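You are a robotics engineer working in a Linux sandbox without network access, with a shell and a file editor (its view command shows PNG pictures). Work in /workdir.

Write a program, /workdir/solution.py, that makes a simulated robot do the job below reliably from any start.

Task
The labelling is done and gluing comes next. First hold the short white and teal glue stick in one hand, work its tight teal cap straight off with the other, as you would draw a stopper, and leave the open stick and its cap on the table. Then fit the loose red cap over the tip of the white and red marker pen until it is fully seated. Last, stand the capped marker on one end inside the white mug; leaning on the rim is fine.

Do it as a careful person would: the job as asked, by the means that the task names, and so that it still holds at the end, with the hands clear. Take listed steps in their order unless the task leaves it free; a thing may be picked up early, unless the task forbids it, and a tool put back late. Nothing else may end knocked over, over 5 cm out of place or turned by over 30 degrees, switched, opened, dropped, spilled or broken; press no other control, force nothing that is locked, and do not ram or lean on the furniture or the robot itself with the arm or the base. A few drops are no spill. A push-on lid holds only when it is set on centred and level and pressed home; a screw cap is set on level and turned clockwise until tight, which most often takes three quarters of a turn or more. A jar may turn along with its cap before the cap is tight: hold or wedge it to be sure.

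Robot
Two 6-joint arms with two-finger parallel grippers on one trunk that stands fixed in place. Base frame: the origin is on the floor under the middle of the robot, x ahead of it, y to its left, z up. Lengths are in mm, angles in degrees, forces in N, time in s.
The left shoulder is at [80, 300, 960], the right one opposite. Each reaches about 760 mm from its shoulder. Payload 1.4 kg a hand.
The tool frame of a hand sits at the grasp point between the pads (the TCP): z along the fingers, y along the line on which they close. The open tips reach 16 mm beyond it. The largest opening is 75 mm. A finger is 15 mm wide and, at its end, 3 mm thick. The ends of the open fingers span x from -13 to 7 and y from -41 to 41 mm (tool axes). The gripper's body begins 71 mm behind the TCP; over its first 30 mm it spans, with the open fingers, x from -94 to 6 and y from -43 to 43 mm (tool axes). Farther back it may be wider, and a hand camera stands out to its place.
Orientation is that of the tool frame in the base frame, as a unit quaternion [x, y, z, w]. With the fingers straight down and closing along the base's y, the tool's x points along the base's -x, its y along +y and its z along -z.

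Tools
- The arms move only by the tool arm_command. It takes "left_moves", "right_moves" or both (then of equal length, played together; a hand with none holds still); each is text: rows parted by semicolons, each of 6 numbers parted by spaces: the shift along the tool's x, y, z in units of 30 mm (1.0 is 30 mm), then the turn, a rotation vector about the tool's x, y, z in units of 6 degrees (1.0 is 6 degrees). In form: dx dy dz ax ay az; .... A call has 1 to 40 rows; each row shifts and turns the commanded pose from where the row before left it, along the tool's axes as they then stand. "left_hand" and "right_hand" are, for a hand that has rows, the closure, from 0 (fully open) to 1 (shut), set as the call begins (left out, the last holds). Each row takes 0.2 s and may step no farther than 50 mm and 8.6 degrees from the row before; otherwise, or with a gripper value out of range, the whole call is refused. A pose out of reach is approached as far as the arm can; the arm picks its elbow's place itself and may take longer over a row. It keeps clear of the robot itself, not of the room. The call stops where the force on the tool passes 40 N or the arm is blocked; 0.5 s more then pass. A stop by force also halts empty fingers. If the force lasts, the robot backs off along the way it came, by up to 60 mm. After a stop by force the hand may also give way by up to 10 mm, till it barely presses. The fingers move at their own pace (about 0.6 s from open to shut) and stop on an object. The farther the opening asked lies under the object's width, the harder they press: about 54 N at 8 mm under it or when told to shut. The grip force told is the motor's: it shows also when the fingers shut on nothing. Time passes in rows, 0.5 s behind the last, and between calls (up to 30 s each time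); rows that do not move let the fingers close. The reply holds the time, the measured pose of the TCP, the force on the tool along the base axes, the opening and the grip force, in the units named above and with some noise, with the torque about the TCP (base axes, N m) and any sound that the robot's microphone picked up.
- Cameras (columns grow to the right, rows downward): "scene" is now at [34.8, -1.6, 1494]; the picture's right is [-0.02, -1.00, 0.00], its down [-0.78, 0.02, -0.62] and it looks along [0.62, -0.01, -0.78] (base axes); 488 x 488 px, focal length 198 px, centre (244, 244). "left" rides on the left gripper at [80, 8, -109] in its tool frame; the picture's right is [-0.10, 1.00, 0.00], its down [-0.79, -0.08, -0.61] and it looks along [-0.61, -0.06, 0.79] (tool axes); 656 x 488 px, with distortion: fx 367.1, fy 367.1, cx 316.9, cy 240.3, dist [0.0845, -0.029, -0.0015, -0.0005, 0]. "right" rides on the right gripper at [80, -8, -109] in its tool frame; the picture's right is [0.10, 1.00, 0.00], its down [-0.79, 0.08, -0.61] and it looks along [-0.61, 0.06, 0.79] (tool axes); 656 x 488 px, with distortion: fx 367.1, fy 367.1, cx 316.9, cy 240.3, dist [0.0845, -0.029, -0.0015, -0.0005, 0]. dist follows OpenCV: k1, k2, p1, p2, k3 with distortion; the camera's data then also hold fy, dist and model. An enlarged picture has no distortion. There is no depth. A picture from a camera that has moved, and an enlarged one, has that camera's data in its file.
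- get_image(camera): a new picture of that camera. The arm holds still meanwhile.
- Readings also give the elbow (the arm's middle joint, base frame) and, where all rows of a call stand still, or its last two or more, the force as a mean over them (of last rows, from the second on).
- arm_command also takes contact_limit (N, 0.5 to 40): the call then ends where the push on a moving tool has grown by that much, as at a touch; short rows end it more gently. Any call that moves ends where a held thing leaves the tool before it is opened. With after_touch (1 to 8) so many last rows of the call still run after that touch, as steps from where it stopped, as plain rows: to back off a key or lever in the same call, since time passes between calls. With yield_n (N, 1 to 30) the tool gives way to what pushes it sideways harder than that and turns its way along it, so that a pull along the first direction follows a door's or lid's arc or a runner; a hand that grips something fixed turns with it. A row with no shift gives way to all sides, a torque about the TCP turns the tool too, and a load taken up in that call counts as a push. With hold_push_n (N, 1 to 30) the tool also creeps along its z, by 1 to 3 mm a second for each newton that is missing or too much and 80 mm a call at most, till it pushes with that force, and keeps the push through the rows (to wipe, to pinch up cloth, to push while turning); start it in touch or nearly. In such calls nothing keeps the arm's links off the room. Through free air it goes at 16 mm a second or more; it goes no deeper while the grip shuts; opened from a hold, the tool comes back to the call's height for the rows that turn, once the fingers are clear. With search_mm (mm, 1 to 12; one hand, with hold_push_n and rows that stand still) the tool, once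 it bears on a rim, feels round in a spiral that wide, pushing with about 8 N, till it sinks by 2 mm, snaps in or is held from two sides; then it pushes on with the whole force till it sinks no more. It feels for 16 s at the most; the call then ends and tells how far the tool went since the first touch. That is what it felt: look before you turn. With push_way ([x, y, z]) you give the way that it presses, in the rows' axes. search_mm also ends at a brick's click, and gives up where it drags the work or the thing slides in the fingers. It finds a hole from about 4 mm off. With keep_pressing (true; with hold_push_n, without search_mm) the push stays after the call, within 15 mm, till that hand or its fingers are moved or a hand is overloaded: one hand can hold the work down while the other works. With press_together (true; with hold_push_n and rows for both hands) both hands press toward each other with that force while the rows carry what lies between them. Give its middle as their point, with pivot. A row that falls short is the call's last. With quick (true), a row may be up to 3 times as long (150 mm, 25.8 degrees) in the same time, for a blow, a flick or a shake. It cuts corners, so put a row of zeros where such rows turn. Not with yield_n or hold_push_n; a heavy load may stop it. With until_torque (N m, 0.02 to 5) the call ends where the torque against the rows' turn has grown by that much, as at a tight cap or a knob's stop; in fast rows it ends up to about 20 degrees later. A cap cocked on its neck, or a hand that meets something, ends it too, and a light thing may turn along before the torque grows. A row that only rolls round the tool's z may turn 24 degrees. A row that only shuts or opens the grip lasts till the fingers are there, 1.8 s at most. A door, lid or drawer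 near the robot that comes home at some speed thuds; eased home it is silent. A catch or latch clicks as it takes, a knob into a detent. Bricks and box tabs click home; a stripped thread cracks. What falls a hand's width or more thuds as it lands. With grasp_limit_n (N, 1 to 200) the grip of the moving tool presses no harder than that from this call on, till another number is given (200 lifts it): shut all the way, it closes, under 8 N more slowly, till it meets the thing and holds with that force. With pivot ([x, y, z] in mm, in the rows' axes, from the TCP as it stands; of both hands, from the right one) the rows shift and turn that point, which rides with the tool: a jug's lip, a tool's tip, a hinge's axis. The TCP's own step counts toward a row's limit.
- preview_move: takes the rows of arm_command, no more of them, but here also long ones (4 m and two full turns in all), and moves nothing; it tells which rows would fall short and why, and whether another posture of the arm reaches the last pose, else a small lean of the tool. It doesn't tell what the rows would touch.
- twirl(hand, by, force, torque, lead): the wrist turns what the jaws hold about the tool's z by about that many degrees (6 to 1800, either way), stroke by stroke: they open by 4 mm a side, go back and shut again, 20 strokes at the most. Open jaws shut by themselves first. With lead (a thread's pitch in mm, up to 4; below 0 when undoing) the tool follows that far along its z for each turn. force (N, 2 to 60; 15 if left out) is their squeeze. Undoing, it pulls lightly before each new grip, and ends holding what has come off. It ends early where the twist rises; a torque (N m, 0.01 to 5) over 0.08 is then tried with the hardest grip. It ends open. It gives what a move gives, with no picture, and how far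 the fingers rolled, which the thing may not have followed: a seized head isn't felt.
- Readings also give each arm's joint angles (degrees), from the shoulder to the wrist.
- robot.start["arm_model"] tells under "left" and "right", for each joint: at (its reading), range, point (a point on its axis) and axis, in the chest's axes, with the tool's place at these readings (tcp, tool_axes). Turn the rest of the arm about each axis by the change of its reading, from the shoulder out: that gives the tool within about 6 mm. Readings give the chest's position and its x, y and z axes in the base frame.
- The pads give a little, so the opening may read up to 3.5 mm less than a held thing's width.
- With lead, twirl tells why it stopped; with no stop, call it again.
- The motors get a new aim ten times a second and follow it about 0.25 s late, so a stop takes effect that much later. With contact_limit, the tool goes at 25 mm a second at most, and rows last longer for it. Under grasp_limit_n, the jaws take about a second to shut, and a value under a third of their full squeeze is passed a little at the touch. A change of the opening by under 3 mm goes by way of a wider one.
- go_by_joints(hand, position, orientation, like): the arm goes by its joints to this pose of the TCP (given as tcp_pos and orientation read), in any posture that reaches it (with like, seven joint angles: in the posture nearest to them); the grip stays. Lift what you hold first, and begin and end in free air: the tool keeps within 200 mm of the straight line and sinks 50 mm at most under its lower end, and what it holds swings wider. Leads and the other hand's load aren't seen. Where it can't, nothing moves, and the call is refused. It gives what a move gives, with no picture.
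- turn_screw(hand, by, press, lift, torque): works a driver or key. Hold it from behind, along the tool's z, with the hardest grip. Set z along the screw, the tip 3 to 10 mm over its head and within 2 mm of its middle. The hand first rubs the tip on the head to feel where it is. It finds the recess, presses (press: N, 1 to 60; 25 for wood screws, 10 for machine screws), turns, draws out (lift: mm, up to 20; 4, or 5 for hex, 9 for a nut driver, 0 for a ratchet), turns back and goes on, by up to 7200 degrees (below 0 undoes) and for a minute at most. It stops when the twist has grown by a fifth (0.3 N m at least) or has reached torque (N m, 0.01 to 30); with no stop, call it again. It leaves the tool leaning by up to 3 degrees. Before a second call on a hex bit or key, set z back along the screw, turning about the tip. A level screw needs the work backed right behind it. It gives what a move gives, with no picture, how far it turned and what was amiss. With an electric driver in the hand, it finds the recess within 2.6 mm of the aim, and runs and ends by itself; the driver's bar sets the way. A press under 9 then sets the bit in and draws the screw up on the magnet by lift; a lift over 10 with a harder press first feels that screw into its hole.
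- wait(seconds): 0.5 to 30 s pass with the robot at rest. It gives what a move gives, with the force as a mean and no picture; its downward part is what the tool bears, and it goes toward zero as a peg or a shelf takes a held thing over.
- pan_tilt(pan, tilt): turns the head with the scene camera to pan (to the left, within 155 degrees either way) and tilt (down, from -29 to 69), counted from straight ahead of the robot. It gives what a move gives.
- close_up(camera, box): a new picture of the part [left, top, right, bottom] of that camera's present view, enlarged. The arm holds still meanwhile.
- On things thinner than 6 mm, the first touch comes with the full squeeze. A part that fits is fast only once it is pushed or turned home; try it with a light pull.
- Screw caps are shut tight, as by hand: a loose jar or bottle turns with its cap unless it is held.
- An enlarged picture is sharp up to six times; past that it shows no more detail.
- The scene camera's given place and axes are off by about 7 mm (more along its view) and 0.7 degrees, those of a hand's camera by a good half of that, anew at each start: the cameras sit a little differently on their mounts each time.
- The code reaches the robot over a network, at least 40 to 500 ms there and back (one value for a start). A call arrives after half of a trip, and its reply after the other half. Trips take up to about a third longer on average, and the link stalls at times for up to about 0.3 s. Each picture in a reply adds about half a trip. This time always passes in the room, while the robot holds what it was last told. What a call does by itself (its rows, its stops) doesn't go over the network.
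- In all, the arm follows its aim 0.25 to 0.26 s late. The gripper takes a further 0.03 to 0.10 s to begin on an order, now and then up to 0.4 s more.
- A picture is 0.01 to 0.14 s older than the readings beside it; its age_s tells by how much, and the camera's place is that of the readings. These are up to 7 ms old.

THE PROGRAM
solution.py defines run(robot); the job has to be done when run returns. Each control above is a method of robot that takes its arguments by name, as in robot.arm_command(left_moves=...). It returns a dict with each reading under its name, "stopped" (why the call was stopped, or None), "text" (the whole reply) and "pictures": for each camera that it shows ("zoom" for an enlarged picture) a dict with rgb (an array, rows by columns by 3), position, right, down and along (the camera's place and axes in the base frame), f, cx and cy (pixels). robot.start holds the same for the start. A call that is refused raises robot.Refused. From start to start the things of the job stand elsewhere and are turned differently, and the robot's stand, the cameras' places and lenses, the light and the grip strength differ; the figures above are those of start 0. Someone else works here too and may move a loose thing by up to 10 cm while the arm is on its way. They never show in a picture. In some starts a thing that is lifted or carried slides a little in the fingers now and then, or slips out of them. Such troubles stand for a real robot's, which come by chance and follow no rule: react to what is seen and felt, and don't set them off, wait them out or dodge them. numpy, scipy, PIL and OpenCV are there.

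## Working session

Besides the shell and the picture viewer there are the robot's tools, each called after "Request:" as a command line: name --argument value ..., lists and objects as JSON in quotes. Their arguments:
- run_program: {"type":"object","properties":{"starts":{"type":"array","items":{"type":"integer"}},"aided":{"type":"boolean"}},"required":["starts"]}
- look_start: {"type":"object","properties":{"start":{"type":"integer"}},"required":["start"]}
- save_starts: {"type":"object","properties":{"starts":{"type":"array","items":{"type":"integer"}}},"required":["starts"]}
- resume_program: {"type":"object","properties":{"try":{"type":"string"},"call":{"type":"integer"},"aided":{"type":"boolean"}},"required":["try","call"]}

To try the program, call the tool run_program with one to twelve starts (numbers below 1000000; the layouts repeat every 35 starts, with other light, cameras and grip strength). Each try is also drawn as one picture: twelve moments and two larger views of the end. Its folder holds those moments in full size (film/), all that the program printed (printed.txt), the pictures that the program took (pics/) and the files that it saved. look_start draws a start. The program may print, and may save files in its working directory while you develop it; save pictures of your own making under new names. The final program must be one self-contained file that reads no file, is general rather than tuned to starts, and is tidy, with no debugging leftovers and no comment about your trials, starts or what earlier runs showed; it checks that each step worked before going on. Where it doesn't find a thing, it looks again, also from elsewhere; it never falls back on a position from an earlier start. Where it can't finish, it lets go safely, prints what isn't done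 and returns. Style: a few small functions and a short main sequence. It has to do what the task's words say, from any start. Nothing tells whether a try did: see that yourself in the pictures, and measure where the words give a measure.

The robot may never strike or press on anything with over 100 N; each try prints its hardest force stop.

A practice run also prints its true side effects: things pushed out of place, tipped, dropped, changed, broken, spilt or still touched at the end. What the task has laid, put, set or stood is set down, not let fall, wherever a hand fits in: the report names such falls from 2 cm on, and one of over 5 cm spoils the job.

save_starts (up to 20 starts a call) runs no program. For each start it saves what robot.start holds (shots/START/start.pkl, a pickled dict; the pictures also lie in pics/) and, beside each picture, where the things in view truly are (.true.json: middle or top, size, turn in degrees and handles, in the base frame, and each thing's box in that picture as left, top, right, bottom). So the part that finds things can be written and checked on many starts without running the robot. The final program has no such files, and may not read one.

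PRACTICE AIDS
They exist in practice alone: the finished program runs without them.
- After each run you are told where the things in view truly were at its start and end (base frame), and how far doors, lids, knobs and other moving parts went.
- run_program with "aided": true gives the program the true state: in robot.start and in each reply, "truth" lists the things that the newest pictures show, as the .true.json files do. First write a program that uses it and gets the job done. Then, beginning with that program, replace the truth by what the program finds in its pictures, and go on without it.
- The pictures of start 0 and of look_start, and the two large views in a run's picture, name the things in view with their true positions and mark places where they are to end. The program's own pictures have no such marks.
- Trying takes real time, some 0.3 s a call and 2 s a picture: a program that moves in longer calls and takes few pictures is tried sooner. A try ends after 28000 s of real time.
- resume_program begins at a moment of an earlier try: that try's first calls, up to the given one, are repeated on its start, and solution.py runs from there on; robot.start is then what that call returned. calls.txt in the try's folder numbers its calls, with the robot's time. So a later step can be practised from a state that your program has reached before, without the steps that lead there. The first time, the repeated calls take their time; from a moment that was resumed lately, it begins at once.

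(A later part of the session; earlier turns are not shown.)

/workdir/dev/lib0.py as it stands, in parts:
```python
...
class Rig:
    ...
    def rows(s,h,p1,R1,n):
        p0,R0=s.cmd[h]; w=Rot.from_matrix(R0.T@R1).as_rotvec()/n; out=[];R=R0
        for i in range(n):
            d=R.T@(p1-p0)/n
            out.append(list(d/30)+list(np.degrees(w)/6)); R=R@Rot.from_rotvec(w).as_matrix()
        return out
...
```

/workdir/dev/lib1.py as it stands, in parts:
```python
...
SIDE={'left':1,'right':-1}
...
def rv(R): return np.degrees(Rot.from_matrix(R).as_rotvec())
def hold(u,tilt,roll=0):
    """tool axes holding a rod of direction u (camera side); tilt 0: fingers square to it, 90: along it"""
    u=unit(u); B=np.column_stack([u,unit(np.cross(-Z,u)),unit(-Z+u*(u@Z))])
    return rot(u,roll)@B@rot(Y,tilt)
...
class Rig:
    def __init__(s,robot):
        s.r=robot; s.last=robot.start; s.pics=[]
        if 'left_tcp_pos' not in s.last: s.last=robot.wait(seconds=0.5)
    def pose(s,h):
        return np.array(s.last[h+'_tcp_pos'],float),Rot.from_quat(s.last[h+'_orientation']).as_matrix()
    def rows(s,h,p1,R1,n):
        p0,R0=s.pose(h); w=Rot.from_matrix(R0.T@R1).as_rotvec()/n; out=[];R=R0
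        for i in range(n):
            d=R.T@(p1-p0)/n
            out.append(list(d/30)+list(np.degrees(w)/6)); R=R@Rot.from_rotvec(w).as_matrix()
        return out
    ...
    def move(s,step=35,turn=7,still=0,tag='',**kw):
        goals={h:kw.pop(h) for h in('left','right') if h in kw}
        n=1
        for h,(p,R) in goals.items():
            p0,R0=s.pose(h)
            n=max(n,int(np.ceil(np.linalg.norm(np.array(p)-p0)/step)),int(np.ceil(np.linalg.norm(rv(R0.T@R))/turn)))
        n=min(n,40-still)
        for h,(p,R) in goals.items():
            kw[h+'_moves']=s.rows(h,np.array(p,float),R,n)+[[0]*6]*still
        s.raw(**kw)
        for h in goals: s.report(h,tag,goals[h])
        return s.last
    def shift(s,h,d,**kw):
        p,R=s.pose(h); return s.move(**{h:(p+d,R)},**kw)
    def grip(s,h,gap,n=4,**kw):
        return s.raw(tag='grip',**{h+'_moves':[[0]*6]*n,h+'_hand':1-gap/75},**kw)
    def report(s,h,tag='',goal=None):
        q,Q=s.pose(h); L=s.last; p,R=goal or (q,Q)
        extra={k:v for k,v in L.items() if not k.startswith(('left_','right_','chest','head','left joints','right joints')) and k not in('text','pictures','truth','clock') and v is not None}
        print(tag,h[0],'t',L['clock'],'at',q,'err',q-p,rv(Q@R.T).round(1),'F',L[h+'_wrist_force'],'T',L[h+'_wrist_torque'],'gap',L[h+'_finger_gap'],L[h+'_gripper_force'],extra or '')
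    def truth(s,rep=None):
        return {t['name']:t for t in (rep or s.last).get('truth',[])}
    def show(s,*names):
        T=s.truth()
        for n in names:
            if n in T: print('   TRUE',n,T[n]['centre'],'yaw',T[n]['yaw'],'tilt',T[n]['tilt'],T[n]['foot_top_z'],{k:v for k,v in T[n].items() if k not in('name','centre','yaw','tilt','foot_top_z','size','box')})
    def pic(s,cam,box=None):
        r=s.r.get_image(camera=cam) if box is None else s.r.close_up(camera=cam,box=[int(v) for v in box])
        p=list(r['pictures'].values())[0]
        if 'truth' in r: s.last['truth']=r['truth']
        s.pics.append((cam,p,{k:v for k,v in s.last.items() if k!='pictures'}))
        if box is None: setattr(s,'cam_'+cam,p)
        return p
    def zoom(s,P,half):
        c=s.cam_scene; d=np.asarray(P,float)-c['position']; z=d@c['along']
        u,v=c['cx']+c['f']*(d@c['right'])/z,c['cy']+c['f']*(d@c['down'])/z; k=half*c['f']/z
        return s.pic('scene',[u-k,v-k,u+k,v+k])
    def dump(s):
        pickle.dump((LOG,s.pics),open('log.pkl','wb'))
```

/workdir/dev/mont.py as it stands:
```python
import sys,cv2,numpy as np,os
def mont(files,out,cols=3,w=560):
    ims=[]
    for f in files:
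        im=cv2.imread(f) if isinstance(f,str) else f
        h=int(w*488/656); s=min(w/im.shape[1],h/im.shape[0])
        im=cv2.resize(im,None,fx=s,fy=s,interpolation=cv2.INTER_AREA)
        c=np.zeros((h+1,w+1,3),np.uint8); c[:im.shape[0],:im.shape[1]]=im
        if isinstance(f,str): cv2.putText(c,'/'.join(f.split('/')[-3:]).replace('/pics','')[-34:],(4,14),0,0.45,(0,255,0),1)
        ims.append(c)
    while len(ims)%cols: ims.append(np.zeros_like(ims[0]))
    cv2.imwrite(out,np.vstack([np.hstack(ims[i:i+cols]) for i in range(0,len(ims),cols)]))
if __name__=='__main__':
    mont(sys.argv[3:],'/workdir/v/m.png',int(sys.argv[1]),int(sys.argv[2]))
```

Request:
run_program --starts '[1]' --aided true

```text
start 1: the program ran to its end; ended at 29 s after 29 calls; force stops 0; side effects: glue stick was pushed out of place; glue stick is still touched; glue stick/cap is still touched; picture: runs/005_start1/film.png
truly, at the start (base frame, mm): glue stick middle [380.0, -141.0, 760.0], turned 0.0 degrees; marker pen middle [381.0, 3.0, 758.0], turned 0.0 degrees; mug middle [669.0, 55.0, 797.0], turned 133.0 degrees; glue stick cap middle [380.0, -174.0, 760.0], turned 0.0 degrees; rechargeable cell middle [529.0, 310.0, 760.0], turned -90.0 degrees; rechargeable cell middle [563.0, 310.0, 760.0], turned 90.0 degrees; obstacle block middle [560.0, -202.0, 795.0], turned 0.0 degrees; cell tray middle [580.0, 310.0, 755.0], turned -90.0 degrees; scale tare button middle [519.0, 460.0, 769.0], slid to -0.0 (shut 0.0, open 2.0); rechargeable cell middle [597.0, 310.0, 760.0], turned -90.0 degrees; rechargeable cell middle [631.0, 310.0, 760.0], turned 90.0 degrees; wire offcut middle [621.0, 400.0, 751.0], turned -70.0 degrees; marker pen cap middle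 [460.0, -10.0, 771.0], turned -90.0 degrees; scale middle [605.0, 515.0, 759.0], turned -90.0 degrees; wire offcut middle [681.0, 406.0, 751.0], turned -20.0 degrees; left robot wheel middle [521.0, -594.0, 779.0], turned to -0.0 degrees (shut 0.0, open 360.0)
truly, at the end (base frame, mm): glue stick middle [451.0, 2.0, 848.0], turned 4.0 degrees; marker pen middle [381.0, 3.0, 758.0], turned 0.0 degrees; mug middle [669.0, 55.0, 797.0], turned 133.0 degrees; glue stick cap middle [453.0, -31.0, 849.0], turned 4.0 degrees; marker pen cap middle [460.0, -10.0, 771.0], turned -90.0 degrees; obstacle block middle [560.0, -202.0, 795.0], turned 0.0 degrees; rechargeable cell middle [529.0, 310.0, 760.0], turned -90.0 degrees; blue usb stick middle [699.0, -186.0, 754.0], turned -174.0 degrees; rechargeable cell middle [563.0, 310.0, 760.0], turned 90.0 degrees; cell tray middle [580.0, 310.0, 755.0], turned -90.0 degrees; rechargeable cell middle [597.0, 310.0, 760.0], turned -90.0 degrees; cell tester middle [768.0, 295.0, 764.0], turned -84.0 degrees
truly, parts that move: scale tare button slides from 0 (shut) to 2 (open) mm: -0 at the start, -0 to -0 on the way, -0 at the end; left robot wheel turns from 0 (shut) to 360 (open) degrees: -0 at the start, -0 to -0 on the way, -0 at the end
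.2 at [ 377.1 -172.8  773.8] err [1.  0.2 0.9] [ 0.1 -0.1  0.1] F [1.3, 0.0, 0.8] T [-0.01, 0.0, -0.01] gap 20.4 55.9 
   TRUE glue stick [373.0, -139.0, 761.0] yaw 4.0 tilt 90 [749.0, 773.0] {}
   TRUE glue stick cap [376.0, -172.0, 761.0] yaw 4.0 tilt 90 [749.0, 772.0] {}
lift r t 19.8 at [ 373.5 -173.2  810. ] err [-3.6 -0.4 -3.8] [-0.1  0.8 -0. ] F [-0.7, -0.8, -2.2] T [0.0, -0.08, -0.01] gap 20.4 56.2 
   TRUE glue stick [369.0, -139.0, 797.0] yaw 4.0 tilt 90 [785.0, 808.0] {}
   TRUE glue stick cap [372.0, -172.0, 796.0] yaw 4.0 tilt 90 [785.0, 808.0] {}
meet r t 21.6 at [452.  -25.5 869. ] err [ 2.  -0.5  9. ] [ 0.4 -1.2 -0.2] F [-7.6, -2.3, 0.3] T [0.03, -0.06, 0.06] gap 20.4 56.4 
   TRUE glue stick [450.0, 2.0, 849.0] yaw 4.0 tilt 88 [835.0, 862.0] {}
   TRUE glue stick cap [452.0, -31.0, 850.0] yaw 4.0 tilt 88 [837.0, 862.0] {}
meet l t 23.2 at [450.7  99.1 865. ] err [ 0.7 -0.9  5. ] [-0.3 -0.8 -0.4] F [3.0, 0.2, 1.2] T [-0.03, 0.01, -0.05] gap 75.0 0.2 
   TRUE glue stick [450.0, 2.0, 848.0] yaw 4.0 tilt 88 [835.0, 862.0] {}
   TRUE glue stick cap [452.0, -31.0, 849.0] yaw 4.0 tilt 88 [837.0, 862.0] {}
meet l t 25.8 at [446.   61.4 857.8] err [-4.   1.4 -2.2] [-0.1  0.8  0.3] F [-2.0, 0.6, 0.6] T [-0.06, 0.04, -0.04] gap 75.0 0.1 
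   TRUE glue stick [450.0, 2.0, 848.0] yaw 4.0 tilt 88 [835.0, 862.0] {}
   TRUE glue stick cap [452.0, -31.0, 849.0] yaw 4.0 tilt 88 [837.0, 862.0] {}
meet l t 27.2 at [452.1  25.6 860.8] err [2.1 0.6 0.8] [ 0.  -0.2 -0.1] F [2.3, 0.0, 1.2] T [0.02, 0.1, 0.0] gap 75.0 0.0 
   TRUE glue stick [451.0, 2.0, 848.0] yaw 4.0 tilt 88 [835.0, 862.0] {}
   TRUE glue stick cap [453.0, -31.0, 849.0] yaw 4.0 tilt 88 [837.0, 862.0] {}
clock: 27.2
left_tcp_pos: [452.1, 25.6, 860.8]
left_orientation: [-0.682, 0.684, -0.184, -0.182]
left_wrist_force: [2.3, 0.0, 1.2]
left_wrist_torque: [0.02, 0.1, 0.0]
left_finger_gap: 75.0
left_gripper_force: 0.0
left_joint angles: [21.4, 37.4, 0.0, 93.3, 37.2, 62.4, 114.2]
left_elbow: [228.2, 234.0, 1170.0]
right_tcp_pos: [452.0, -25.3, 869.0]
right_orientation: [0.682, 0.683, 0.194, -0.178]
right_wrist_force: [-4.4, -2.0, -0.2]
right_wrist_torque: [0.05, 0.01, 0.0]
right_finger_gap: 20.4
right_gripper_force: 55.8
right_joint angles: [21.4, 35.8, 0.0, 94.4, 36.5, 62.3, 114.6]
right_elbow: [221.8, -235.9, 1174.0]
left joints allow a turn about the tool's z of: [240.0, 0.0]
chest position: [-0.1, 0.1, 960.1]
chest axes: [[1.0, 0.0, 0.0], [0.0, 1.0, 0.0], [0.0, 0.0, 1.0]]
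head pan, tilt: [0.0, 57.9]
```

```bash
cd /workdir/runs/005_start1; grep -v -E '^(left_|right_|chest|head|clock)' printed.txt | head -16; cd /workdir; python3 dev/mont.py 3 600 $(ls runs/005_start1/pics/*.png | tail -9)
```

```text
above l t 5.3 at [450.2 202.8 895.2] err [ 0.2  2.8 -4.8] [ 0.6  0.4 -0.1] F [3.8, 1.0, 0.2] T [0.1, 0.03, -0.05] gap 75.0 0.1 
above r t 5.3 at [ 379.8 -176.4  826.3] err [-0.2 -2.4 -3.7] [-0.3  0.4  0.2] F [3.3, -0.3, 0.2] T [-0.07, 0.06, 0.03] gap 75.0 0.0 
near r t 7.5 at [ 383.4 -172.7  791.6] err [3.4 1.3 6.6] [-0.3 -1.3 -0.1] F [0.8, -0.8, 2.3] T [-0.04, 0.01, 0.04] gap 44.9 0.0 
near r t 8.4 at [ 377.8 -173.4  783.9] err [-2.2  0.6 -1.1] [0.1 0.2 0.1] F [-4.8, 1.8, 1.8] T [-0.07, -0.06, -0.07] gap 44.9 0.1 
touch r t 11.3 at [ 376.3 -173.6  772.5] err [-3.7  0.4 27.5] [ 0.4  0.9 -0.1] F [-1.6, 1.1, -0.1] T [0.0, 0.07, -0.01] gap 44.9 0.1 {'stopped': "stopped in row 6 (right hand): the force on the tool changed by as much as was asked; the commanded pose now lies on the row's line, as far along as the tool got", 'stopped in row 6 (right hand)': "the force on the tool changed by as much as was asked; the commanded pose now lies on the row's line, as far along as the tool got"}
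right joints allow a turn about the tool's z of: [20.0, -220.0]
stopped in row 6 (right hand): the force on the tool changed by as much as was asked; the commanded pose now lies on the row's line, as far along as the tool got
still r t 13.4 at [ 376.3 -173.1  772.6] err [0.  0.5 0.1] [0.1 0.1 0.1] F [-2.2, 0.8, 0.7] T [-0.04, 0.02, -0.02] gap 44.9 0.1 
up1 r t 14.4 at [ 376.1 -172.6  772.8] err [-0.2  0.5 -0.8] [0. 0. 0.] F [0.5, -0.4, -0.5] T [-0.02, -0.03, 0.01] gap 44.9 0.1 
up1 r t 15.3 at [ 376.2 -172.7  772.7] err [ 0.1 -0.1 -1.1] [ 0.  -0.   0.2] F [0.0, -1.3, 0.2] T [-0.04, 0.0, 0.04] gap 44.9 0.1 
up1 r t 16.3 at [ 376.1 -173.   772.9] err [-0.1 -0.3 -0.8] [-0.   0.  -0.2] F [0.0, -0.2, -2.5] T [-0.01, -0.03, -0.03] gap 44.9 0.0 
grip r t 18.2 at [ 377.1 -172.8  773.8] err [1.  0.2 0.9] [ 0.1 -0.1  0.1] F [1.3, 0.0, 0.8] T [-0.01, 0.0, -0.01] gap 20.4 55.9 
   TRUE glue stick [373.0, -139.0, 761.0] yaw 4.0 tilt 90 [749.0, 773.0] {}
   TRUE glue stick cap [376.0, -172.0, 761.0] yaw 4.0 tilt 90 [749.0, 772.0] {}
lift r t 19.8 at [ 373.5 -173.2  810. ] err [-3.6 -0.4 -3.8] [-0.1  0.8 -0. ] F [-0.7, -0.8, -2.2] T [0.0, -0.08, -0.01] gap 20.4 56.2 
   TRUE glue stick [369.0, -139.0, 797.0] yaw 4.0 tilt 90 [785.0, 808.0] {}
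```

View /workdir/v/m.png

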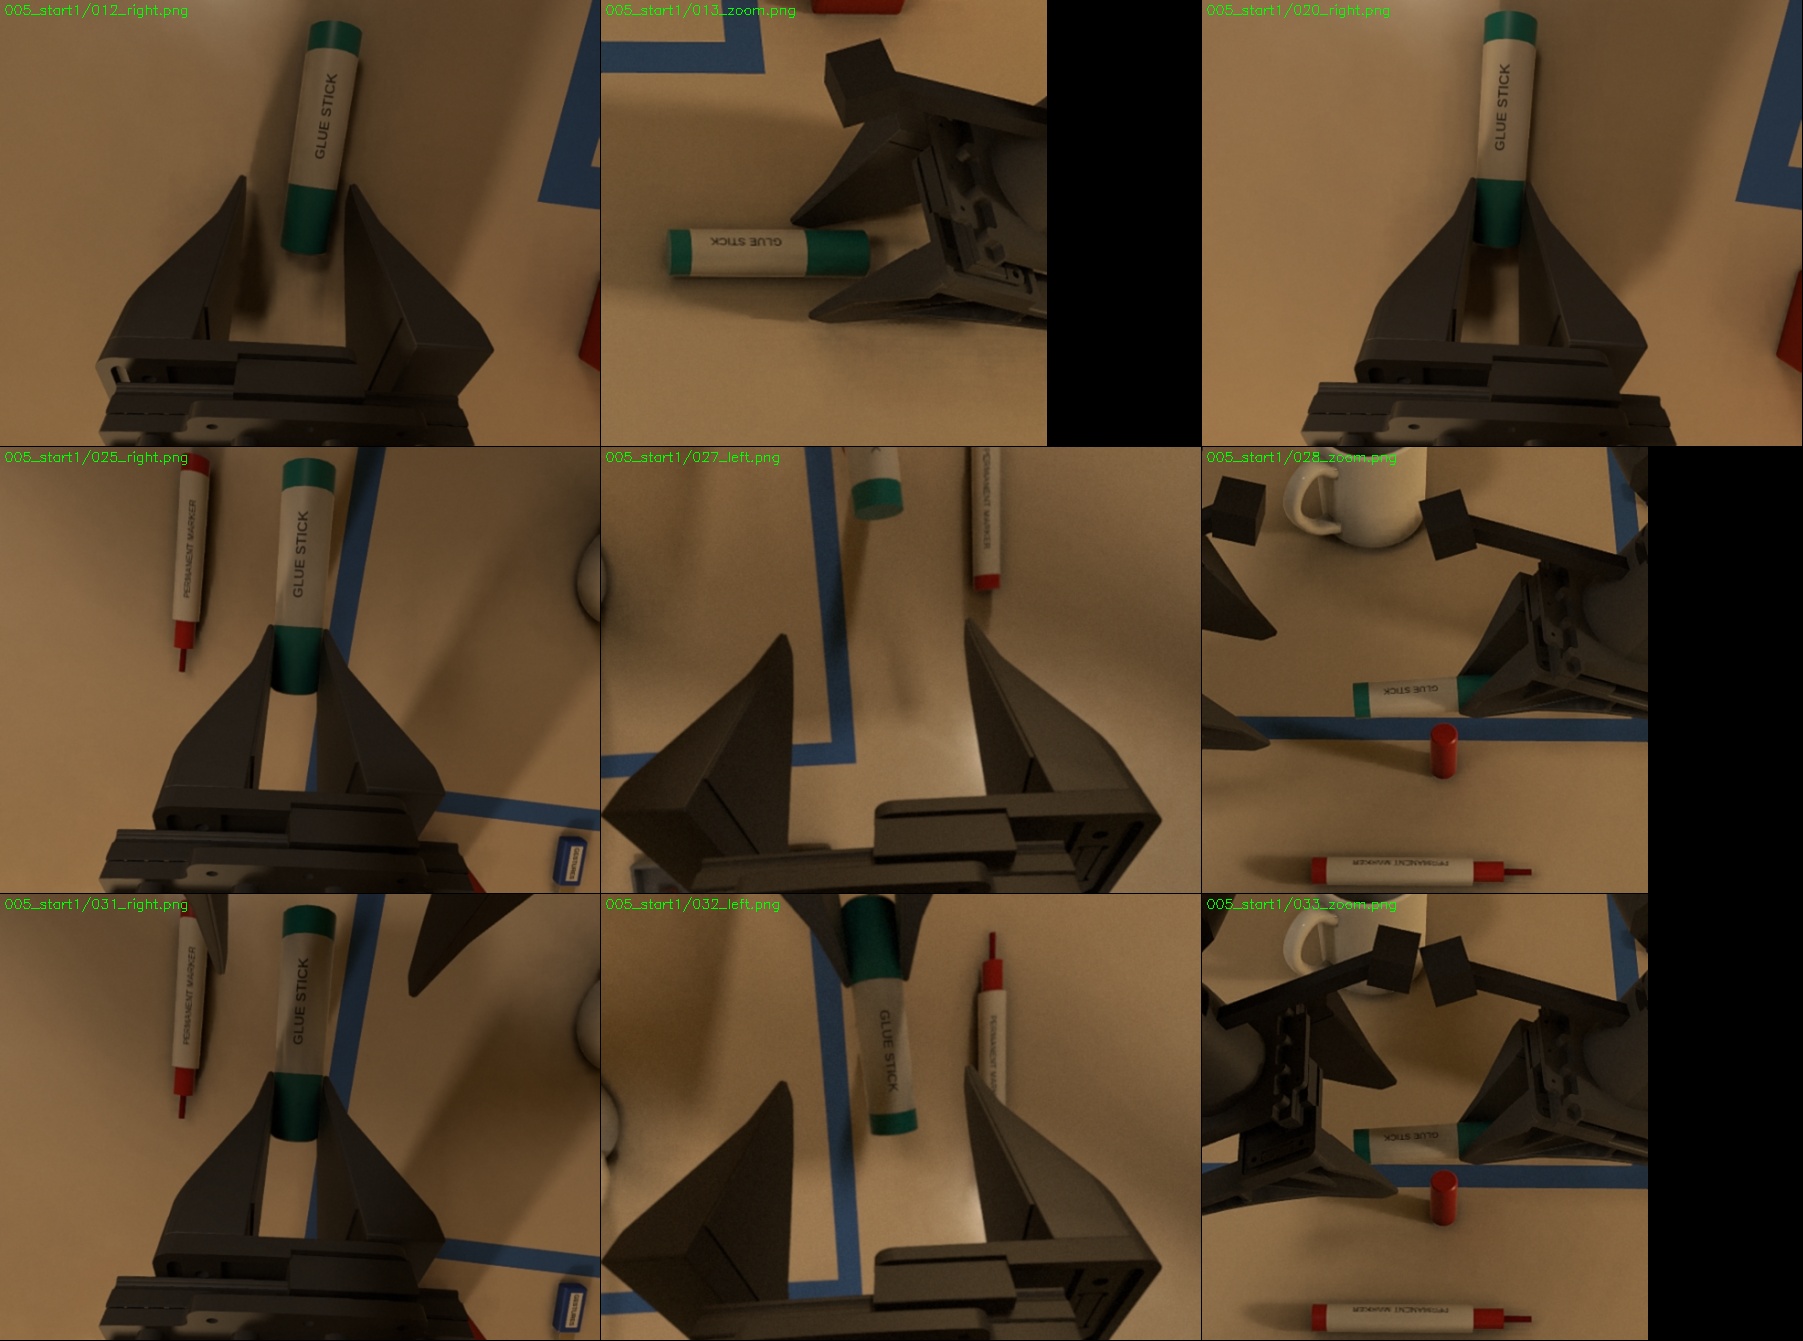

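```bash
cd /workdir; python3 - <<'EOF'
s=open('dev/lib1.py').read()
s=s.replace("""s.last=robot.wait(seconds=0.5)
""","""s.last=robot.wait(seconds=0.5)
        s.cmd={h:s.pose(h) for h in SIDE}
""")
s=s.replace("p0,R0=s.pose(h); w=","p0,R0=s.cmd[h]; w=").replace("            p0,R0=s.pose(h)\n","            p0,R0=s.cmd[h]\n")
s=s.replace("""        for h in goals: s.report(h,tag,goals[h])
""","""        for h,(p,R) in goals.items():
            p=np.array(p,float); p0,R0=s.cmd[h]; q,Q=s.pose(h)
            if any(k.startswith(h+' hand') for k in s.last): s.cmd[h]=(q,Q)
            elif s.last['stopped']:
                d=p-p0; k=np.clip((q-p0)@d/(d@d+1e-9),0,1); s.cmd[h]=(p0+k*d,R0@Rot.from_rotvec(k*np.radians(rv(R0.T@R))).as_matrix())
            else: s.cmd[h]=(p,R)
            s.report(h,tag,s.cmd[h])
""").replace("p,R=s.pose(h); return s.move","p,R=s.cmd[h]; return s.move")
s=s.replace("k not in('text',","k not in('stopped','text',")
open('dev/lib1.py','w').write(s)
EOF
cat > dev/t2.py <<'EOF'
def run(robot):
    g=Rig(robot); T=g.truth(); N=('glue stick','glue stick cap')
    robot.pan_tilt(pan=0,tilt=58); g.pic('scene')
    c=np.array(T['glue stick cap']['centre'])
    RR=hold(Y,30); RL=hold(-Y,30,20)
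    g.move(right=(c+[0,0,70],RR),left=([450,200,900],RL),tag='above')
    g.move(right=(c+[0,0,30],RR),right_hand=1-45/75,tag='near')
    for z in range(24,-8,-3):
        g.move(right=(c+[0,0,z],RR),tag='down',still=3)
    g.pic('right'); g.zoom(c,60)
    g.move(right=(c+[0,0,9],RR),tag='up',still=3)
    g.grip('right',0); g.show(*N)
    g.pic('right')
    g.shift('right',[0,0,60],tag='lift'); g.show(*N)
    g.move(right=([450,-25,860],hold(Y,30,20)),left=([450,100,860],RL),tag='meet'); g.show(*N)
    b=np.array(g.truth()['glue stick']['centre'])+[0,22,5]
    g.move(left=(b,RL),tag='meet',left_hand=0.3); g.show(*N)
    g.pic('right'); g.pic('left'); g.zoom([450,0,860],130)
    g.grip('left',0); g.show(*N)
    g.pic('left')
    for i in range(14):
        g.move(left=(g.cmd['left'][0]+[0,3,0],RL),right=(g.cmd['right'][0]-[0,3,0],g.cmd['right'][1]),tag='pull',still=3,step=2); g.show(*N)
        if g.last['stopped']: break
    g.pic('right'); g.pic('left'); g.zoom([450,0,860],130)
    g.dump()
EOF
cat dev/lib1.py dev/t2.py > solution.py
```

```text
(no output)
```

Request:
run_program --starts '[1]' --aided true

```text
start 1: the program ran to its end; ended at 64 s after 45 calls; force stops 0; side effects: glue stick was pushed out of place; glue stick is still touched; glue stick/cap is still touched; picture: runs/006_start1/film.png
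truly, at the start (base frame, mm): glue stick middle [380.0, -141.0, 760.0], turned 0.0 degrees; marker pen middle [381.0, 3.0, 758.0], turned 0.0 degrees; mug middle [669.0, 55.0, 797.0], turned 133.0 degrees; glue stick cap middle [380.0, -174.0, 760.0], turned 0.0 degrees; rechargeable cell middle [529.0, 310.0, 760.0], turned -90.0 degrees; rechargeable cell middle [563.0, 310.0, 760.0], turned 90.0 degrees; obstacle block middle [560.0, -202.0, 795.0], turned 0.0 degrees; cell tray middle [580.0, 310.0, 755.0], turned -90.0 degrees; scale tare button middle [519.0, 460.0, 769.0], slid to -0.0 (shut 0.0, open 2.0); rechargeable cell middle [597.0, 310.0, 760.0], turned -90.0 degrees; rechargeable cell middle [631.0, 310.0, 760.0], turned 90.0 degrees; wire offcut middle [621.0, 400.0, 751.0], turned -70.0 degrees; marker pen cap middle [460.0, -10.0, 771.0], turned -90.0 degrees; scale middle [605.0, 515.0, 759.0], turned -90.0 degrees; wire offcut middle [681.0, 406.0, 751.0], turned -20.0 degrees; left robot wheel middle [521.0, -594.0, 779.0], turned to -0.0 degrees (shut 0.0, open 360.0)
truly, at the end (base frame, mm): glue stick middle [451.0, 41.0, 843.0], turned 5.0 degrees; marker pen middle [381.0, 3.0, 758.0], turned 0.0 degrees; mug middle [669.0, 55.0, 797.0], turned 133.0 degrees; glue stick cap middle [447.0, -64.0, 846.0], turned 3.0 degrees; marker pen cap middle [460.0, -10.0, 771.0], turned -90.0 degrees; obstacle block middle [560.0, -202.0, 795.0], turned 0.0 degrees; blue usb stick middle [699.0, -186.0, 754.0], turned -174.0 degrees; cell tray middle [580.0, 310.0, 755.0], turned -90.0 degrees; test button middle [751.0, 281.0, 768.0], slid to -0.0 (shut 0.0, open 2.0); cell tester middle [768.0, 295.0, 764.0], turned -84.0 degrees
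truly, parts that move: scale tare button slides from 0 (shut) to 2 (open) mm: -0 at the start, -0 to -0 on the way, -0 at the end; left robot wheel turns from 0 (shut) to 360 (open) degrees: -0 at the start, -0 to -0 on the way, -0 at the end; test button slides from 0 (shut) to 2 (open) mm: -0 at the start, -0 to -0 on the way, -0 at the end
 err [ -3.7 -19.7   5. ] [-2.4  0.4 -1.3] F [2.4, -9.3, -0.4] T [0.44, 0.12, 0.51] gap 19.7 55.8 
pull r t 53.3 at [450.  -29.9 862.9] err [ 0.  22.1  2.9] [ 2.3  0.8 -1.1] F [4.9, 9.9, -1.1] T [-0.39, 0.0, -0.51] gap 19.9 56.3 
   TRUE glue stick [446.0, 6.0, 851.0] yaw 1.0 tilt 90 [838.0, 865.0] {}
   TRUE glue stick cap [447.0, -27.0, 851.0] yaw 3.0 tilt 91 [838.0, 865.0] {}
pull l t 55.1 at [443.4  32.9 859.7] err [ -4.6 -22.1   6.7] [-2.8  0.2 -1.7] F [3.8, -10.8, -0.3] T [0.43, 0.11, 0.53] gap 19.7 56.4 
pull r t 55.1 at [449.5 -30.2 864. ] err [-0.5 24.8  4. ] [ 2.7  0.9 -1. ] F [5.2, 9.6, -1.4] T [-0.42, 0.05, -0.55] gap 19.9 56.0 
   TRUE glue stick [445.0, 6.0, 853.0] yaw 1.0 tilt 90 [840.0, 866.0] {}
   TRUE glue stick cap [446.0, -27.0, 853.0] yaw 3.0 tilt 91 [839.0, 866.0] {}
pull l t 56.9 at [449.3  56.3 853.5] err [ 1.3 -1.7  0.5] [-0.9  0.2  0. ] F [3.3, -0.8, -2.1] T [-0.14, -0.03, 0.01] gap 19.7 56.0 {'heard': 'pop'}
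pull r t 56.9 at [453.8 -57.5 857.5] err [ 3.8  0.5 -2.5] [ 0.7  0.2 -0.8] F [5.6, 1.1, -1.8] T [0.07, -0.01, -0.08] gap 19.9 56.0 {'heard': 'pop'}
   TRUE glue stick [454.0, 33.0, 845.0] yaw 5.0 tilt 93 [830.0, 861.0] {}
   TRUE glue stick cap [452.0, -59.0, 846.0] yaw 2.0 tilt 89 [833.0, 860.0] {}
pull l t 58.7 at [447.5  58.6 851.9] err [-0.5 -2.4 -1.1] [-0.6  0.6 -0.3] F [2.4, -1.4, -1.6] T [-0.09, -0.02, -0.01] gap 19.7 55.9 
pull r t 58.7 at [450.9 -59.8 857.2] err [ 0.9  1.2 -2.8] [ 0.5  0.6 -0.3] F [3.8, 1.6, -1.1] T [0.08, 0.0, -0.02] gap 19.9 56.1 
   TRUE glue stick [451.0, 34.0, 843.0] yaw 4.0 tilt 93 [828.0, 859.0] {}
   TRUE glue stick cap [449.0, -60.0, 846.0] yaw 3.0 tilt 89 [832.0, 860.0] {}
pull l t 60.5 at [448.2  62.6 850.8] err [ 0.2 -1.4 -2.2] [-0.4  0.6 -0.1] F [1.9, -2.0, -1.6] T [-0.06, -0.02, 0.02] gap 19.7 55.9 
pull r t 60.5 at [450.  -61.8 857.2] err [ 0.   2.2 -2.8] [ 0.4  0.5 -0.1] F [4.3, 2.4, -1.2] T [0.05, 0.03, -0.04] gap 19.9 56.0 
   TRUE glue stick [451.0, 38.0, 842.0] yaw 4.0 tilt 94 [827.0, 858.0] {}
   TRUE glue stick cap [447.0, -61.0, 846.0] yaw 3.0 tilt 89 [832.0, 860.0] {}
pull l t 62.3 at [448.1  65.9 851.2] err [ 0.1 -1.1 -1.8] [-0.2  0.5 -0. ] F [3.2, -1.0, -2.3] T [-0.02, -0.01, 0.04] gap 19.7 55.6 
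pull r t 62.3 at [450.  -64.9 856.9] err [ 0.   2.1 -3.1] [ 0.4  0.7 -0.2] F [5.0, 0.6, -1.5] T [0.08, 0.0, -0.05] gap 19.9 55.5 
   TRUE glue stick [451.0, 41.0, 843.0] yaw 5.0 tilt 94 [827.0, 858.0] {}
   TRUE glue stick cap [447.0, -64.0, 846.0] yaw 3.0 tilt 89 [832.0, 860.0] {}
```

```bash
cd /workdir/runs/006_start1; head -50 printed.txt | cut -c1-190; cd /workdir; python3 dev/mont.py 3 500 $(ls runs/006_start1/pics/*.png | tail -9)
```

```text
above l t 5.4 at [451.1 202.4 896. ] err [ 1.1  2.4 -4. ] [0.2 0.7 0.2] F [4.3, 1.1, -0.1] T [0.11, 0.05, -0.02] gap 75.0 0.1 
above r t 5.4 at [ 379.8 -176.   826.7] err [-0.2 -2.  -3.3] [-0.3  0.4  0. ] F [6.0, 0.0, -2.2] T [-0.01, 0.04, 0.02] gap 75.0 0.0 
near r t 6.6 at [ 383.2 -175.8  793. ] err [ 3.2 -1.8  3. ] [-0.3 -0.8  0. ] F [-0.5, -0.6, 3.0] T [-0.07, 0.02, 0.0] gap 44.9 0.2 
down r t 8.2 at [ 383.1 -175.7  786.7] err [ 3.1 -1.7  2.7] [-0.2 -0.7  0.1] F [-0.2, -1.3, 1.8] T [-0.05, 0.02, 0.06] gap 44.9 0.1 
down r t 9.8 at [ 382.8 -175.7  783.6] err [ 2.8 -1.7  2.6] [-0.2 -0.7 -0. ] F [-0.5, -0.5, 1.3] T [-0.05, 0.02, 0.01] gap 44.9 0.0 
down r t 11.5 at [ 382.8 -175.7  780.7] err [ 2.8 -1.7  2.7] [-0.2 -0.7  0.1] F [0.6, -0.5, 2.2] T [-0.02, 0.02, 0.03] gap 44.9 0.2 
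down r t 13.1 at [ 383.1 -175.6  778.1] err [ 3.1 -1.6  3.1] [-0.2 -0.7  0.1] F [0.8, -0.5, 1.5] T [-0.04, 0.01, 0.02] gap 44.9 0.0 
down r t 14.7 at [ 382.1 -175.6  774.4] err [ 2.1 -1.6  2.4] [-0.2 -0.7  0.1] F [0.4, -1.7, 2.0] T [-0.07, 0.0, -0.01] gap 44.9 0.0 
down r t 16.3 at [ 381.7 -175.5  772. ] err [ 1.7 -1.5  3. ] [-0.2 -0.5  0.1] F [-1.8, -0.7, 2.7] T [-0.13, -0.02, -0.04] gap 44.9 0.0 
down r t 18.0 at [ 381.8 -175.7  771.7] err [ 1.8 -1.7  5.7] [-0.2 -0.5  0. ] F [-1.1, -1.3, 3.9] T [-0.15, -0.03, 0.0] gap 44.9 0.1 
down r t 19.6 at [ 381.8 -175.5  771.3] err [ 1.8 -1.5  8.3] [ 0.2 -0.5 -0.1] F [-2.3, -1.6, 4.9] T [-0.16, -0.05, -0.04] gap 44.9 0.1 
down r t 21.2 at [ 381.8 -175.3  771. ] err [ 1.8 -1.3 11. ] [ 0.5 -0.4 -0.2] F [-4.3, -2.4, 8.1] T [-0.18, -0.04, -0.06] gap 44.8 0.0 
down r t 22.8 at [ 381.7 -175.5  770.8] err [ 1.7 -1.5 13.8] [ 1.1 -0.3 -0.3] F [-4.0, -5.0, 9.6] T [-0.17, -0.09, -0.13] gap 44.7 0.1 
down r t 24.4 at [ 381.6 -175.7  770.4] err [ 1.6 -1.7 16.4] [ 1.7 -0.2 -0.5] F [-5.0, -4.2, 11.2] T [-0.17, -0.13, -0.11] gap 44.7 0.1 
up r t 26.9 at [ 381.5 -175.4  772.4] err [ 1.5 -1.4  3.4] [ 1.5 -0.2 -0.6] F [-0.6, -3.6, 0.9] T [0.04, -0.05, -0.07] gap 44.9 0.1 
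grip r t 28.7 at [ 386.2 -174.1  772.4] err [4.7 1.3 0. ] [-0.3 -1.2  0.1] F [2.1, -2.5, 1.3] T [0.07, -0.06, 0.02] gap 20.0 56.2 
   TRUE glue stick [384.0, -138.0, 761.0] yaw 4.0 tilt 90 [750.0, 771.0] {}
   TRUE glue stick cap [386.0, -171.0, 761.0] yaw 4.0 tilt 90 [750.0, 771.0] {}
lift r t 30.3 at [ 375.3 -173.5  825.1] err [-4.7  0.5 -3.9] [ 0.5  0.7 -0.2] F [3.1, -1.3, -4.2] T [0.08, -0.09, 0.04] gap 20.0 56.1 
   TRUE glue stick [372.0, -138.0, 812.0] yaw 4.0 tilt 89 [801.0, 824.0] {}
   TRUE glue stick cap [374.0, -171.0, 813.0] yaw 4.0 tilt 89 [802.0, 824.0] {}
meet l t 32.1 at [450.7  99.9 865.7] err [ 0.7 -0.1  5.7] [-0.4 -0.6 -0.4] F [-0.8, 1.5, 3.4] T [-0.03, 0.04, -0.09] gap 75.0 0.0 
meet r t 32.1 at [451.4 -27.1 860.9] err [ 1.4 -2.1  0.9] [-0.4 -0.6  0. ] F [-8.9, -3.4, 0.4] T [-0.08, -0.14, 0.06] gap 20.0 56.3 
   TRUE glue stick [448.0, 3.0, 848.0] yaw 4.0 tilt 88 [833.0, 863.0] {}
   TRUE glue stick cap [451.0, -30.0, 850.0] yaw 4.0 tilt 88 [836.0, 863.0] {}
meet l t 33.5 at [445.1  25.5 854.9] err [-2.9  0.5  1.9] [-0.1  0.3 -0.4] F [-3.8, 3.4, 1.8] T [-0.01, 0.06, -0.09] gap 53.1 0.0 
   TRUE glue stick [448.0, 3.0, 848.0] yaw 4.0 tilt 88 [833.0, 863.0] {}
   TRUE glue stick cap [451.0, -30.0, 850.0] yaw 4.0 tilt 88 [836.0, 863.0] {}
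grip l t 36.7 at [445.5  25.5 855.1] err [0.4 0.  0.2] [-0.2  0.5  0.8] F [-1.8, 1.4, -0.3] T [-0.1, 0.03, 0.1] gap 19.7 56.0 
   TRUE glue stick [450.0, 3.0, 849.0] yaw 3.0 tilt 88 [834.0, 864.0] {}
   TRUE glue stick cap [452.0, -30.0, 850.0] yaw 3.0 tilt 88 [836.0, 864.0] {}
pull l t 38.9 at [446.2  27.1 855.3] err [-1.8 -0.9  2.3] [-0.3  0.7  0.4] F [-1.8, 0.7, 0.4] T [-0.11, 0.05, 0.14] gap 19.7 55.9 
pull r t 38.9 at [453.3 -27.4 861.8] err [3.3 0.6 1.8] [-0.4 -0.4 -0.5] F [-1.2, 0.5, -0.3] T [0.03, -0.05, -0.16] gap 20.0 55.6 
   TRUE glue stick [450.0, 3.0, 849.0] yaw 2.0 tilt 88 [834.0, 864.0] {}
   TRUE glue stick cap [452.0, -30.0, 850.0] yaw 3.0 tilt 88 [836.0, 864.0] {}
pull l t 40.8 at [446.7  28.  855.1] err [-1.3 -3.   2.1] [-0.4  0.8  0.5] F [-0.5, -0.5, 0.0] T [-0.01, 0.06, 0.22] gap 19.7 56.1 
pull r t 40.8 at [453.9 -28.5 861.6] err [3.9 2.5 1.6] [-0.4 -0.4 -0.7] F [1.7, 1.4, 0.2] T [-0.09, 0.04, -0.22] gap 20.0 56.1 
   TRUE glue stick [450.0, 3.0, 849.0] yaw 2.0 tilt 88 [834.0, 864.0] {}
   TRUE glue stick cap [452.0, -30.0, 850.0] yaw 3.0 tilt 88 [836.0, 864.0] {}
pull l t 42.6 at [446.4  28.5 854.9] err [-1.6 -5.5  1.9] [-0.3  0.7  0.4] F [0.6, -2.7, -0.1] T [0.17, 0.11, 0.31] gap 19.7 55.7 
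pull r t 42.6 at [453.7 -28.6 861.5] err [3.7 5.4 1.5] [ 0.  -0.2 -0.7] F [4.1, 3.2, 0.6] T [-0.18, -0.03, -0.23] gap 20.0 55.6 
   TRUE glue stick [449.0, 4.0, 849.0] yaw 2.0 tilt 88 [834.0, 863.0] {}
   TRUE glue stick cap [451.0, -29.0, 850.0] yaw 3.0 tilt 89 [836.0, 863.0] {}
pull l t 44.3 at [445.3  29.3 854.5] err [-2.7 -7.7  1.5] [-0.3  0.7  0.2] F [1.5, -5.0, -0.8] T [0.27, 0.09, 0.35] gap 19.7 56.4 
pull r t 44.3 at [452.1 -28.9 861. ] err [2.1 8.1 1. ] [ 0.3  0.1 -0.8] F [4.2, 5.4, -0.5] T [-0.29, -0.01, -0.33] gap 19.9 55.9 
   TRUE glue stick [448.0, 4.0, 848.0] yaw 2.0 tilt 88 [833.0, 863.0] {}
   TRUE glue stick cap [450.0, -29.0, 849.0] yaw 3.0 tilt 89 [835.0, 863.0] {}
pull l t 46.1 at [445.1  29.6 854.7] err [ -2.9 -10.4   1.7] [-0.5  0.7 -0.1] F [1.1, -6.0, 0.2] T [0.31, 0.14, 0.36] gap 19.7 55.6 
pull r t 46.1 at [451.7 -28.9 861. ] err [ 1.7 11.1  1. ] [ 0.6  0.4 -0.9] F [4.3, 5.5, -0.6] T [-0.31, 0.0, -0.4] gap 19.9 55.8 
   TRUE glue stick [448.0, 5.0, 848.0] yaw 2.0 tilt 89 [834.0, 863.0] {}
```

View /workdir/v/m.png

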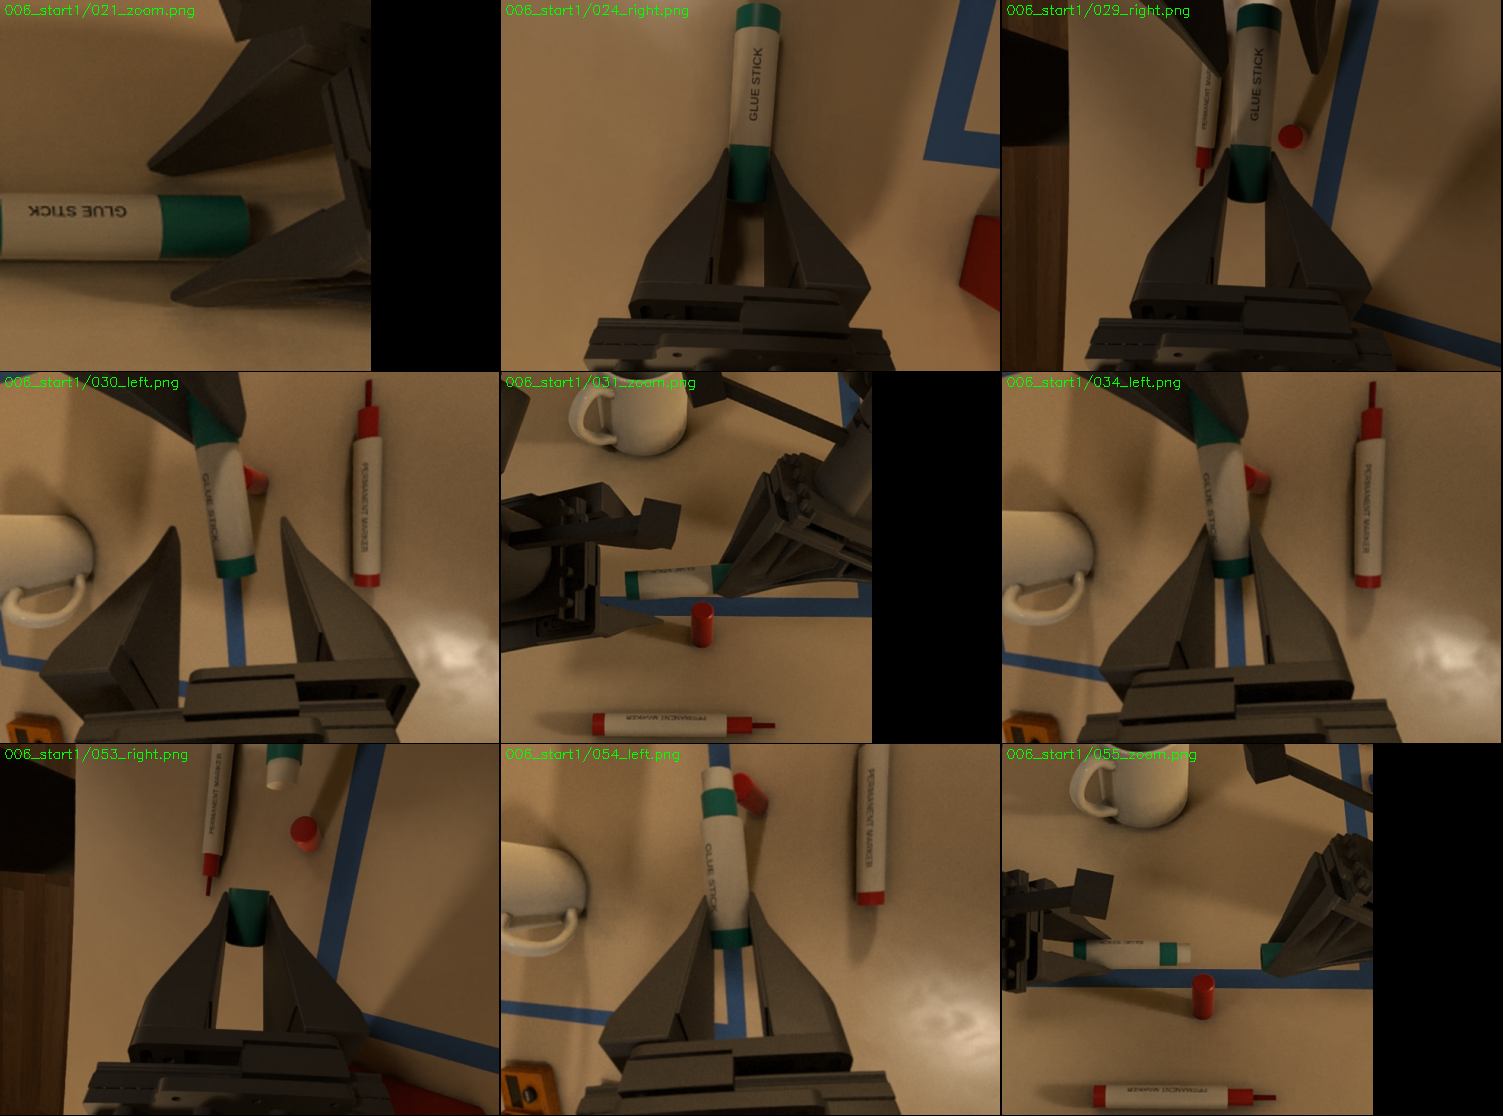

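```bash
cd /workdir; cat > dev/t3.py <<'EOF'
def run(robot):
    g=Rig(robot); N=('glue stick','glue stick cap'); g.pic('scene')
    RR=hold(Y,30); RL=hold(-Y,30)
    g.move(right=([440,-130,850],RR),left=([450,140,850],RL),tag='above')
    g.move(right=([440,-130,790],RR),left=([450,140,790],RL),tag='above')
    g.move(right=([440,-130,768],RR),left=([450,140,762],RL),tag='down',step=4); g.show(*N)
    g.grip('left',35);g.grip('right',35); g.show(*N)
    g.move(right=([440,-130,850],RR),left=([450,140,850],RL),tag='above',step=15); g.show(*N)
    g.last=robot.wait(seconds=10); g.show(*N)
    g.pic('right'); g.pic('left'); g.zoom([450,0,760],200)
    g.dump()
EOF
cat dev/lib1.py dev/t3.py > solution.py
```

```text
(no output)
```

Request:
resume_program --try "006_start1" --call 42 --aided true

```text
start 1: the program ran to its end; ended at 85 s after 11 calls; force stops 0; side effects: none; picture: runs/007_start1/film.png
truly, at the start (base frame, mm): glue stick middle [380.0, -141.0, 760.0], turned 0.0 degrees; marker pen middle [381.0, 3.0, 758.0], turned 0.0 degrees; mug middle [669.0, 55.0, 797.0], turned 133.0 degrees; glue stick cap middle [380.0, -174.0, 760.0], turned 0.0 degrees; rechargeable cell middle [529.0, 310.0, 760.0], turned -90.0 degrees; rechargeable cell middle [563.0, 310.0, 760.0], turned 90.0 degrees; obstacle block middle [560.0, -202.0, 795.0], turned 0.0 degrees; cell tray middle [580.0, 310.0, 755.0], turned -90.0 degrees; scale tare button middle [519.0, 460.0, 769.0], slid to -0.0 (shut 0.0, open 2.0); rechargeable cell middle [597.0, 310.0, 760.0], turned -90.0 degrees; rechargeable cell middle [631.0, 310.0, 760.0], turned 90.0 degrees; wire offcut middle [621.0, 400.0, 751.0], turned -70.0 degrees; marker pen cap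 middle [460.0, -10.0, 771.0], turned -90.0 degrees; scale middle [605.0, 515.0, 759.0], turned -90.0 degrees; wire offcut middle [681.0, 406.0, 751.0], turned -20.0 degrees; left robot wheel middle [521.0, -594.0, 779.0], turned to -0.0 degrees (shut 0.0, open 360.0)
truly, at the end (base frame, mm): glue stick middle [455.0, 117.0, 761.0], turned 2.0 degrees; marker pen middle [381.0, 3.0, 758.0], turned 0.0 degrees; mug middle [669.0, 55.0, 797.0], turned 133.0 degrees; glue stick cap middle [442.0, -128.0, 761.0], turned 3.0 degrees; marker pen cap middle [460.0, -10.0, 771.0], turned -90.0 degrees; obstacle block middle [560.0, -202.0, 795.0], turned 0.0 degrees; rechargeable cell middle [563.0, 310.0, 760.0], turned 90.0 degrees; cell tray middle [580.0, 310.0, 755.0], turned -90.0 degrees; rechargeable cell middle [597.0, 310.0, 760.0], turned -90.0 degrees; rechargeable cell middle [631.0, 310.0, 760.0], turned 90.0 degrees; blue usb stick middle [699.0, -186.0, 754.0], turned -174.0 degrees; red usb stick middle [759.0, -181.0, 754.0], turned -174.0 degrees; cell tester middle [768.0, 295.0, 764.0], turned -84.0 degrees; scale middle [605.0, 515.0, 759.0], turned -90.0 degrees
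truly, parts that move: scale tare button slides from 0 (shut) to 2 (open) mm: -0 at the start, -0 to -0 on the way, -0 at the end; left robot wheel turns from 0 (shut) to 360 (open) degrees: -0 at the start, -0 to -0 on the way, -0 at the end
above l t 64.2 at [449.  142.8 853.7] err [-1.   2.8  3.7] [ 0.7 -0.9  0.2] F [-6.9, -0.4, 1.2] T [0.1, -0.03, 0.09] gap 19.7 55.4 
above r t 64.2 at [ 439.7 -130.7  852.4] err [-0.3 -0.7  2.4] [-0.3  0.3  0. ] F [1.0, 0.7, -0.9] T [0.04, 0.06, 0.01] gap 19.9 56.2 
above l t 65.4 at [453.  143.1 796.4] err [3.  3.1 6.4] [ 0.7 -1.2  0.2] F [-2.1, -0.5, 2.2] T [0.1, 0.07, 0.03] gap 19.6 56.4 
above r t 65.4 at [ 443.4 -130.6  800.8] err [ 3.4 -0.6 10.8] [-0.2 -1.  -0. ] F [1.3, 1.6, 0.9] T [0.07, 0.07, -0.05] gap 19.9 55.5 
down l t 67.6 at [452.6 142.4 769.7] err [2.6 2.4 7.7] [ 0.5 -1.1  0.1] F [-3.3, -0.5, 2.7] T [0.05, 0.07, 0.03] gap 19.6 55.9 
down r t 67.6 at [ 442.9 -131.3  778.3] err [ 2.9 -1.3 10.3] [-0.2 -0.8  0. ] F [-0.3, -0.7, 2.4] T [0.08, 0.05, 0.0] gap 19.9 56.4 
   TRUE glue stick [455.0, 117.0, 762.0] yaw 6.0 tilt 95 [744.0, 780.0] {}
   TRUE glue stick cap [441.0, -129.0, 766.0] yaw 3.0 tilt 88 [754.0, 777.0] {}
grip l t 69.4 at [452.5 141.9 769.9] err [-0.1 -0.5  0.2] [-0.2  0.  -0. ] F [-2.3, -0.1, 2.6] T [0.08, 0.05, 0.0] gap 34.6 0.1 
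grip r t 71.2 at [ 444.4 -131.7  778.2] err [ 1.5 -0.4 -0.1] [-0.1 -0.4  0.1] F [0.1, 0.7, 1.5] T [0.03, 0.04, -0.07] gap 34.9 0.0 
   TRUE glue stick [455.0, 117.0, 761.0] yaw 2.0 tilt 90 [746.0, 775.0] {}
   TRUE glue stick cap [442.0, -128.0, 761.0] yaw 3.0 tilt 90 [750.0, 771.0] {}
above l t 73.2 at [446.8 143.2 845.2] err [-3.2  3.2 -4.8] [0.6 0.2 0.3] F [1.9, -1.5, -2.1] T [0.03, -0.04, 0.05] gap 34.6 0.1 
above r t 73.2 at [ 437.  -133.2  848.8] err [-3.  -3.2 -1.2] [-0.4  0.4  0.2] F [-4.5, 0.7, -1.4] T [-0.05, -0.03, -0.04] gap 34.9 0.2 
   TRUE glue stick [455.0, 117.0, 761.0] yaw 2.0 tilt 90 [746.0, 775.0] {}
   TRUE glue stick cap [442.0, -128.0, 761.0] yaw 3.0 tilt 90 [750.0, 771.0] {}
   TRUE glue stick [455.0, 117.0, 761.0] yaw 2.0 tilt 90 [746.0, 775.0] {}
   TRUE glue stick cap [442.0, -128.0, 761.0] yaw 3.0 tilt 90 [750.0, 771.0] {}
```

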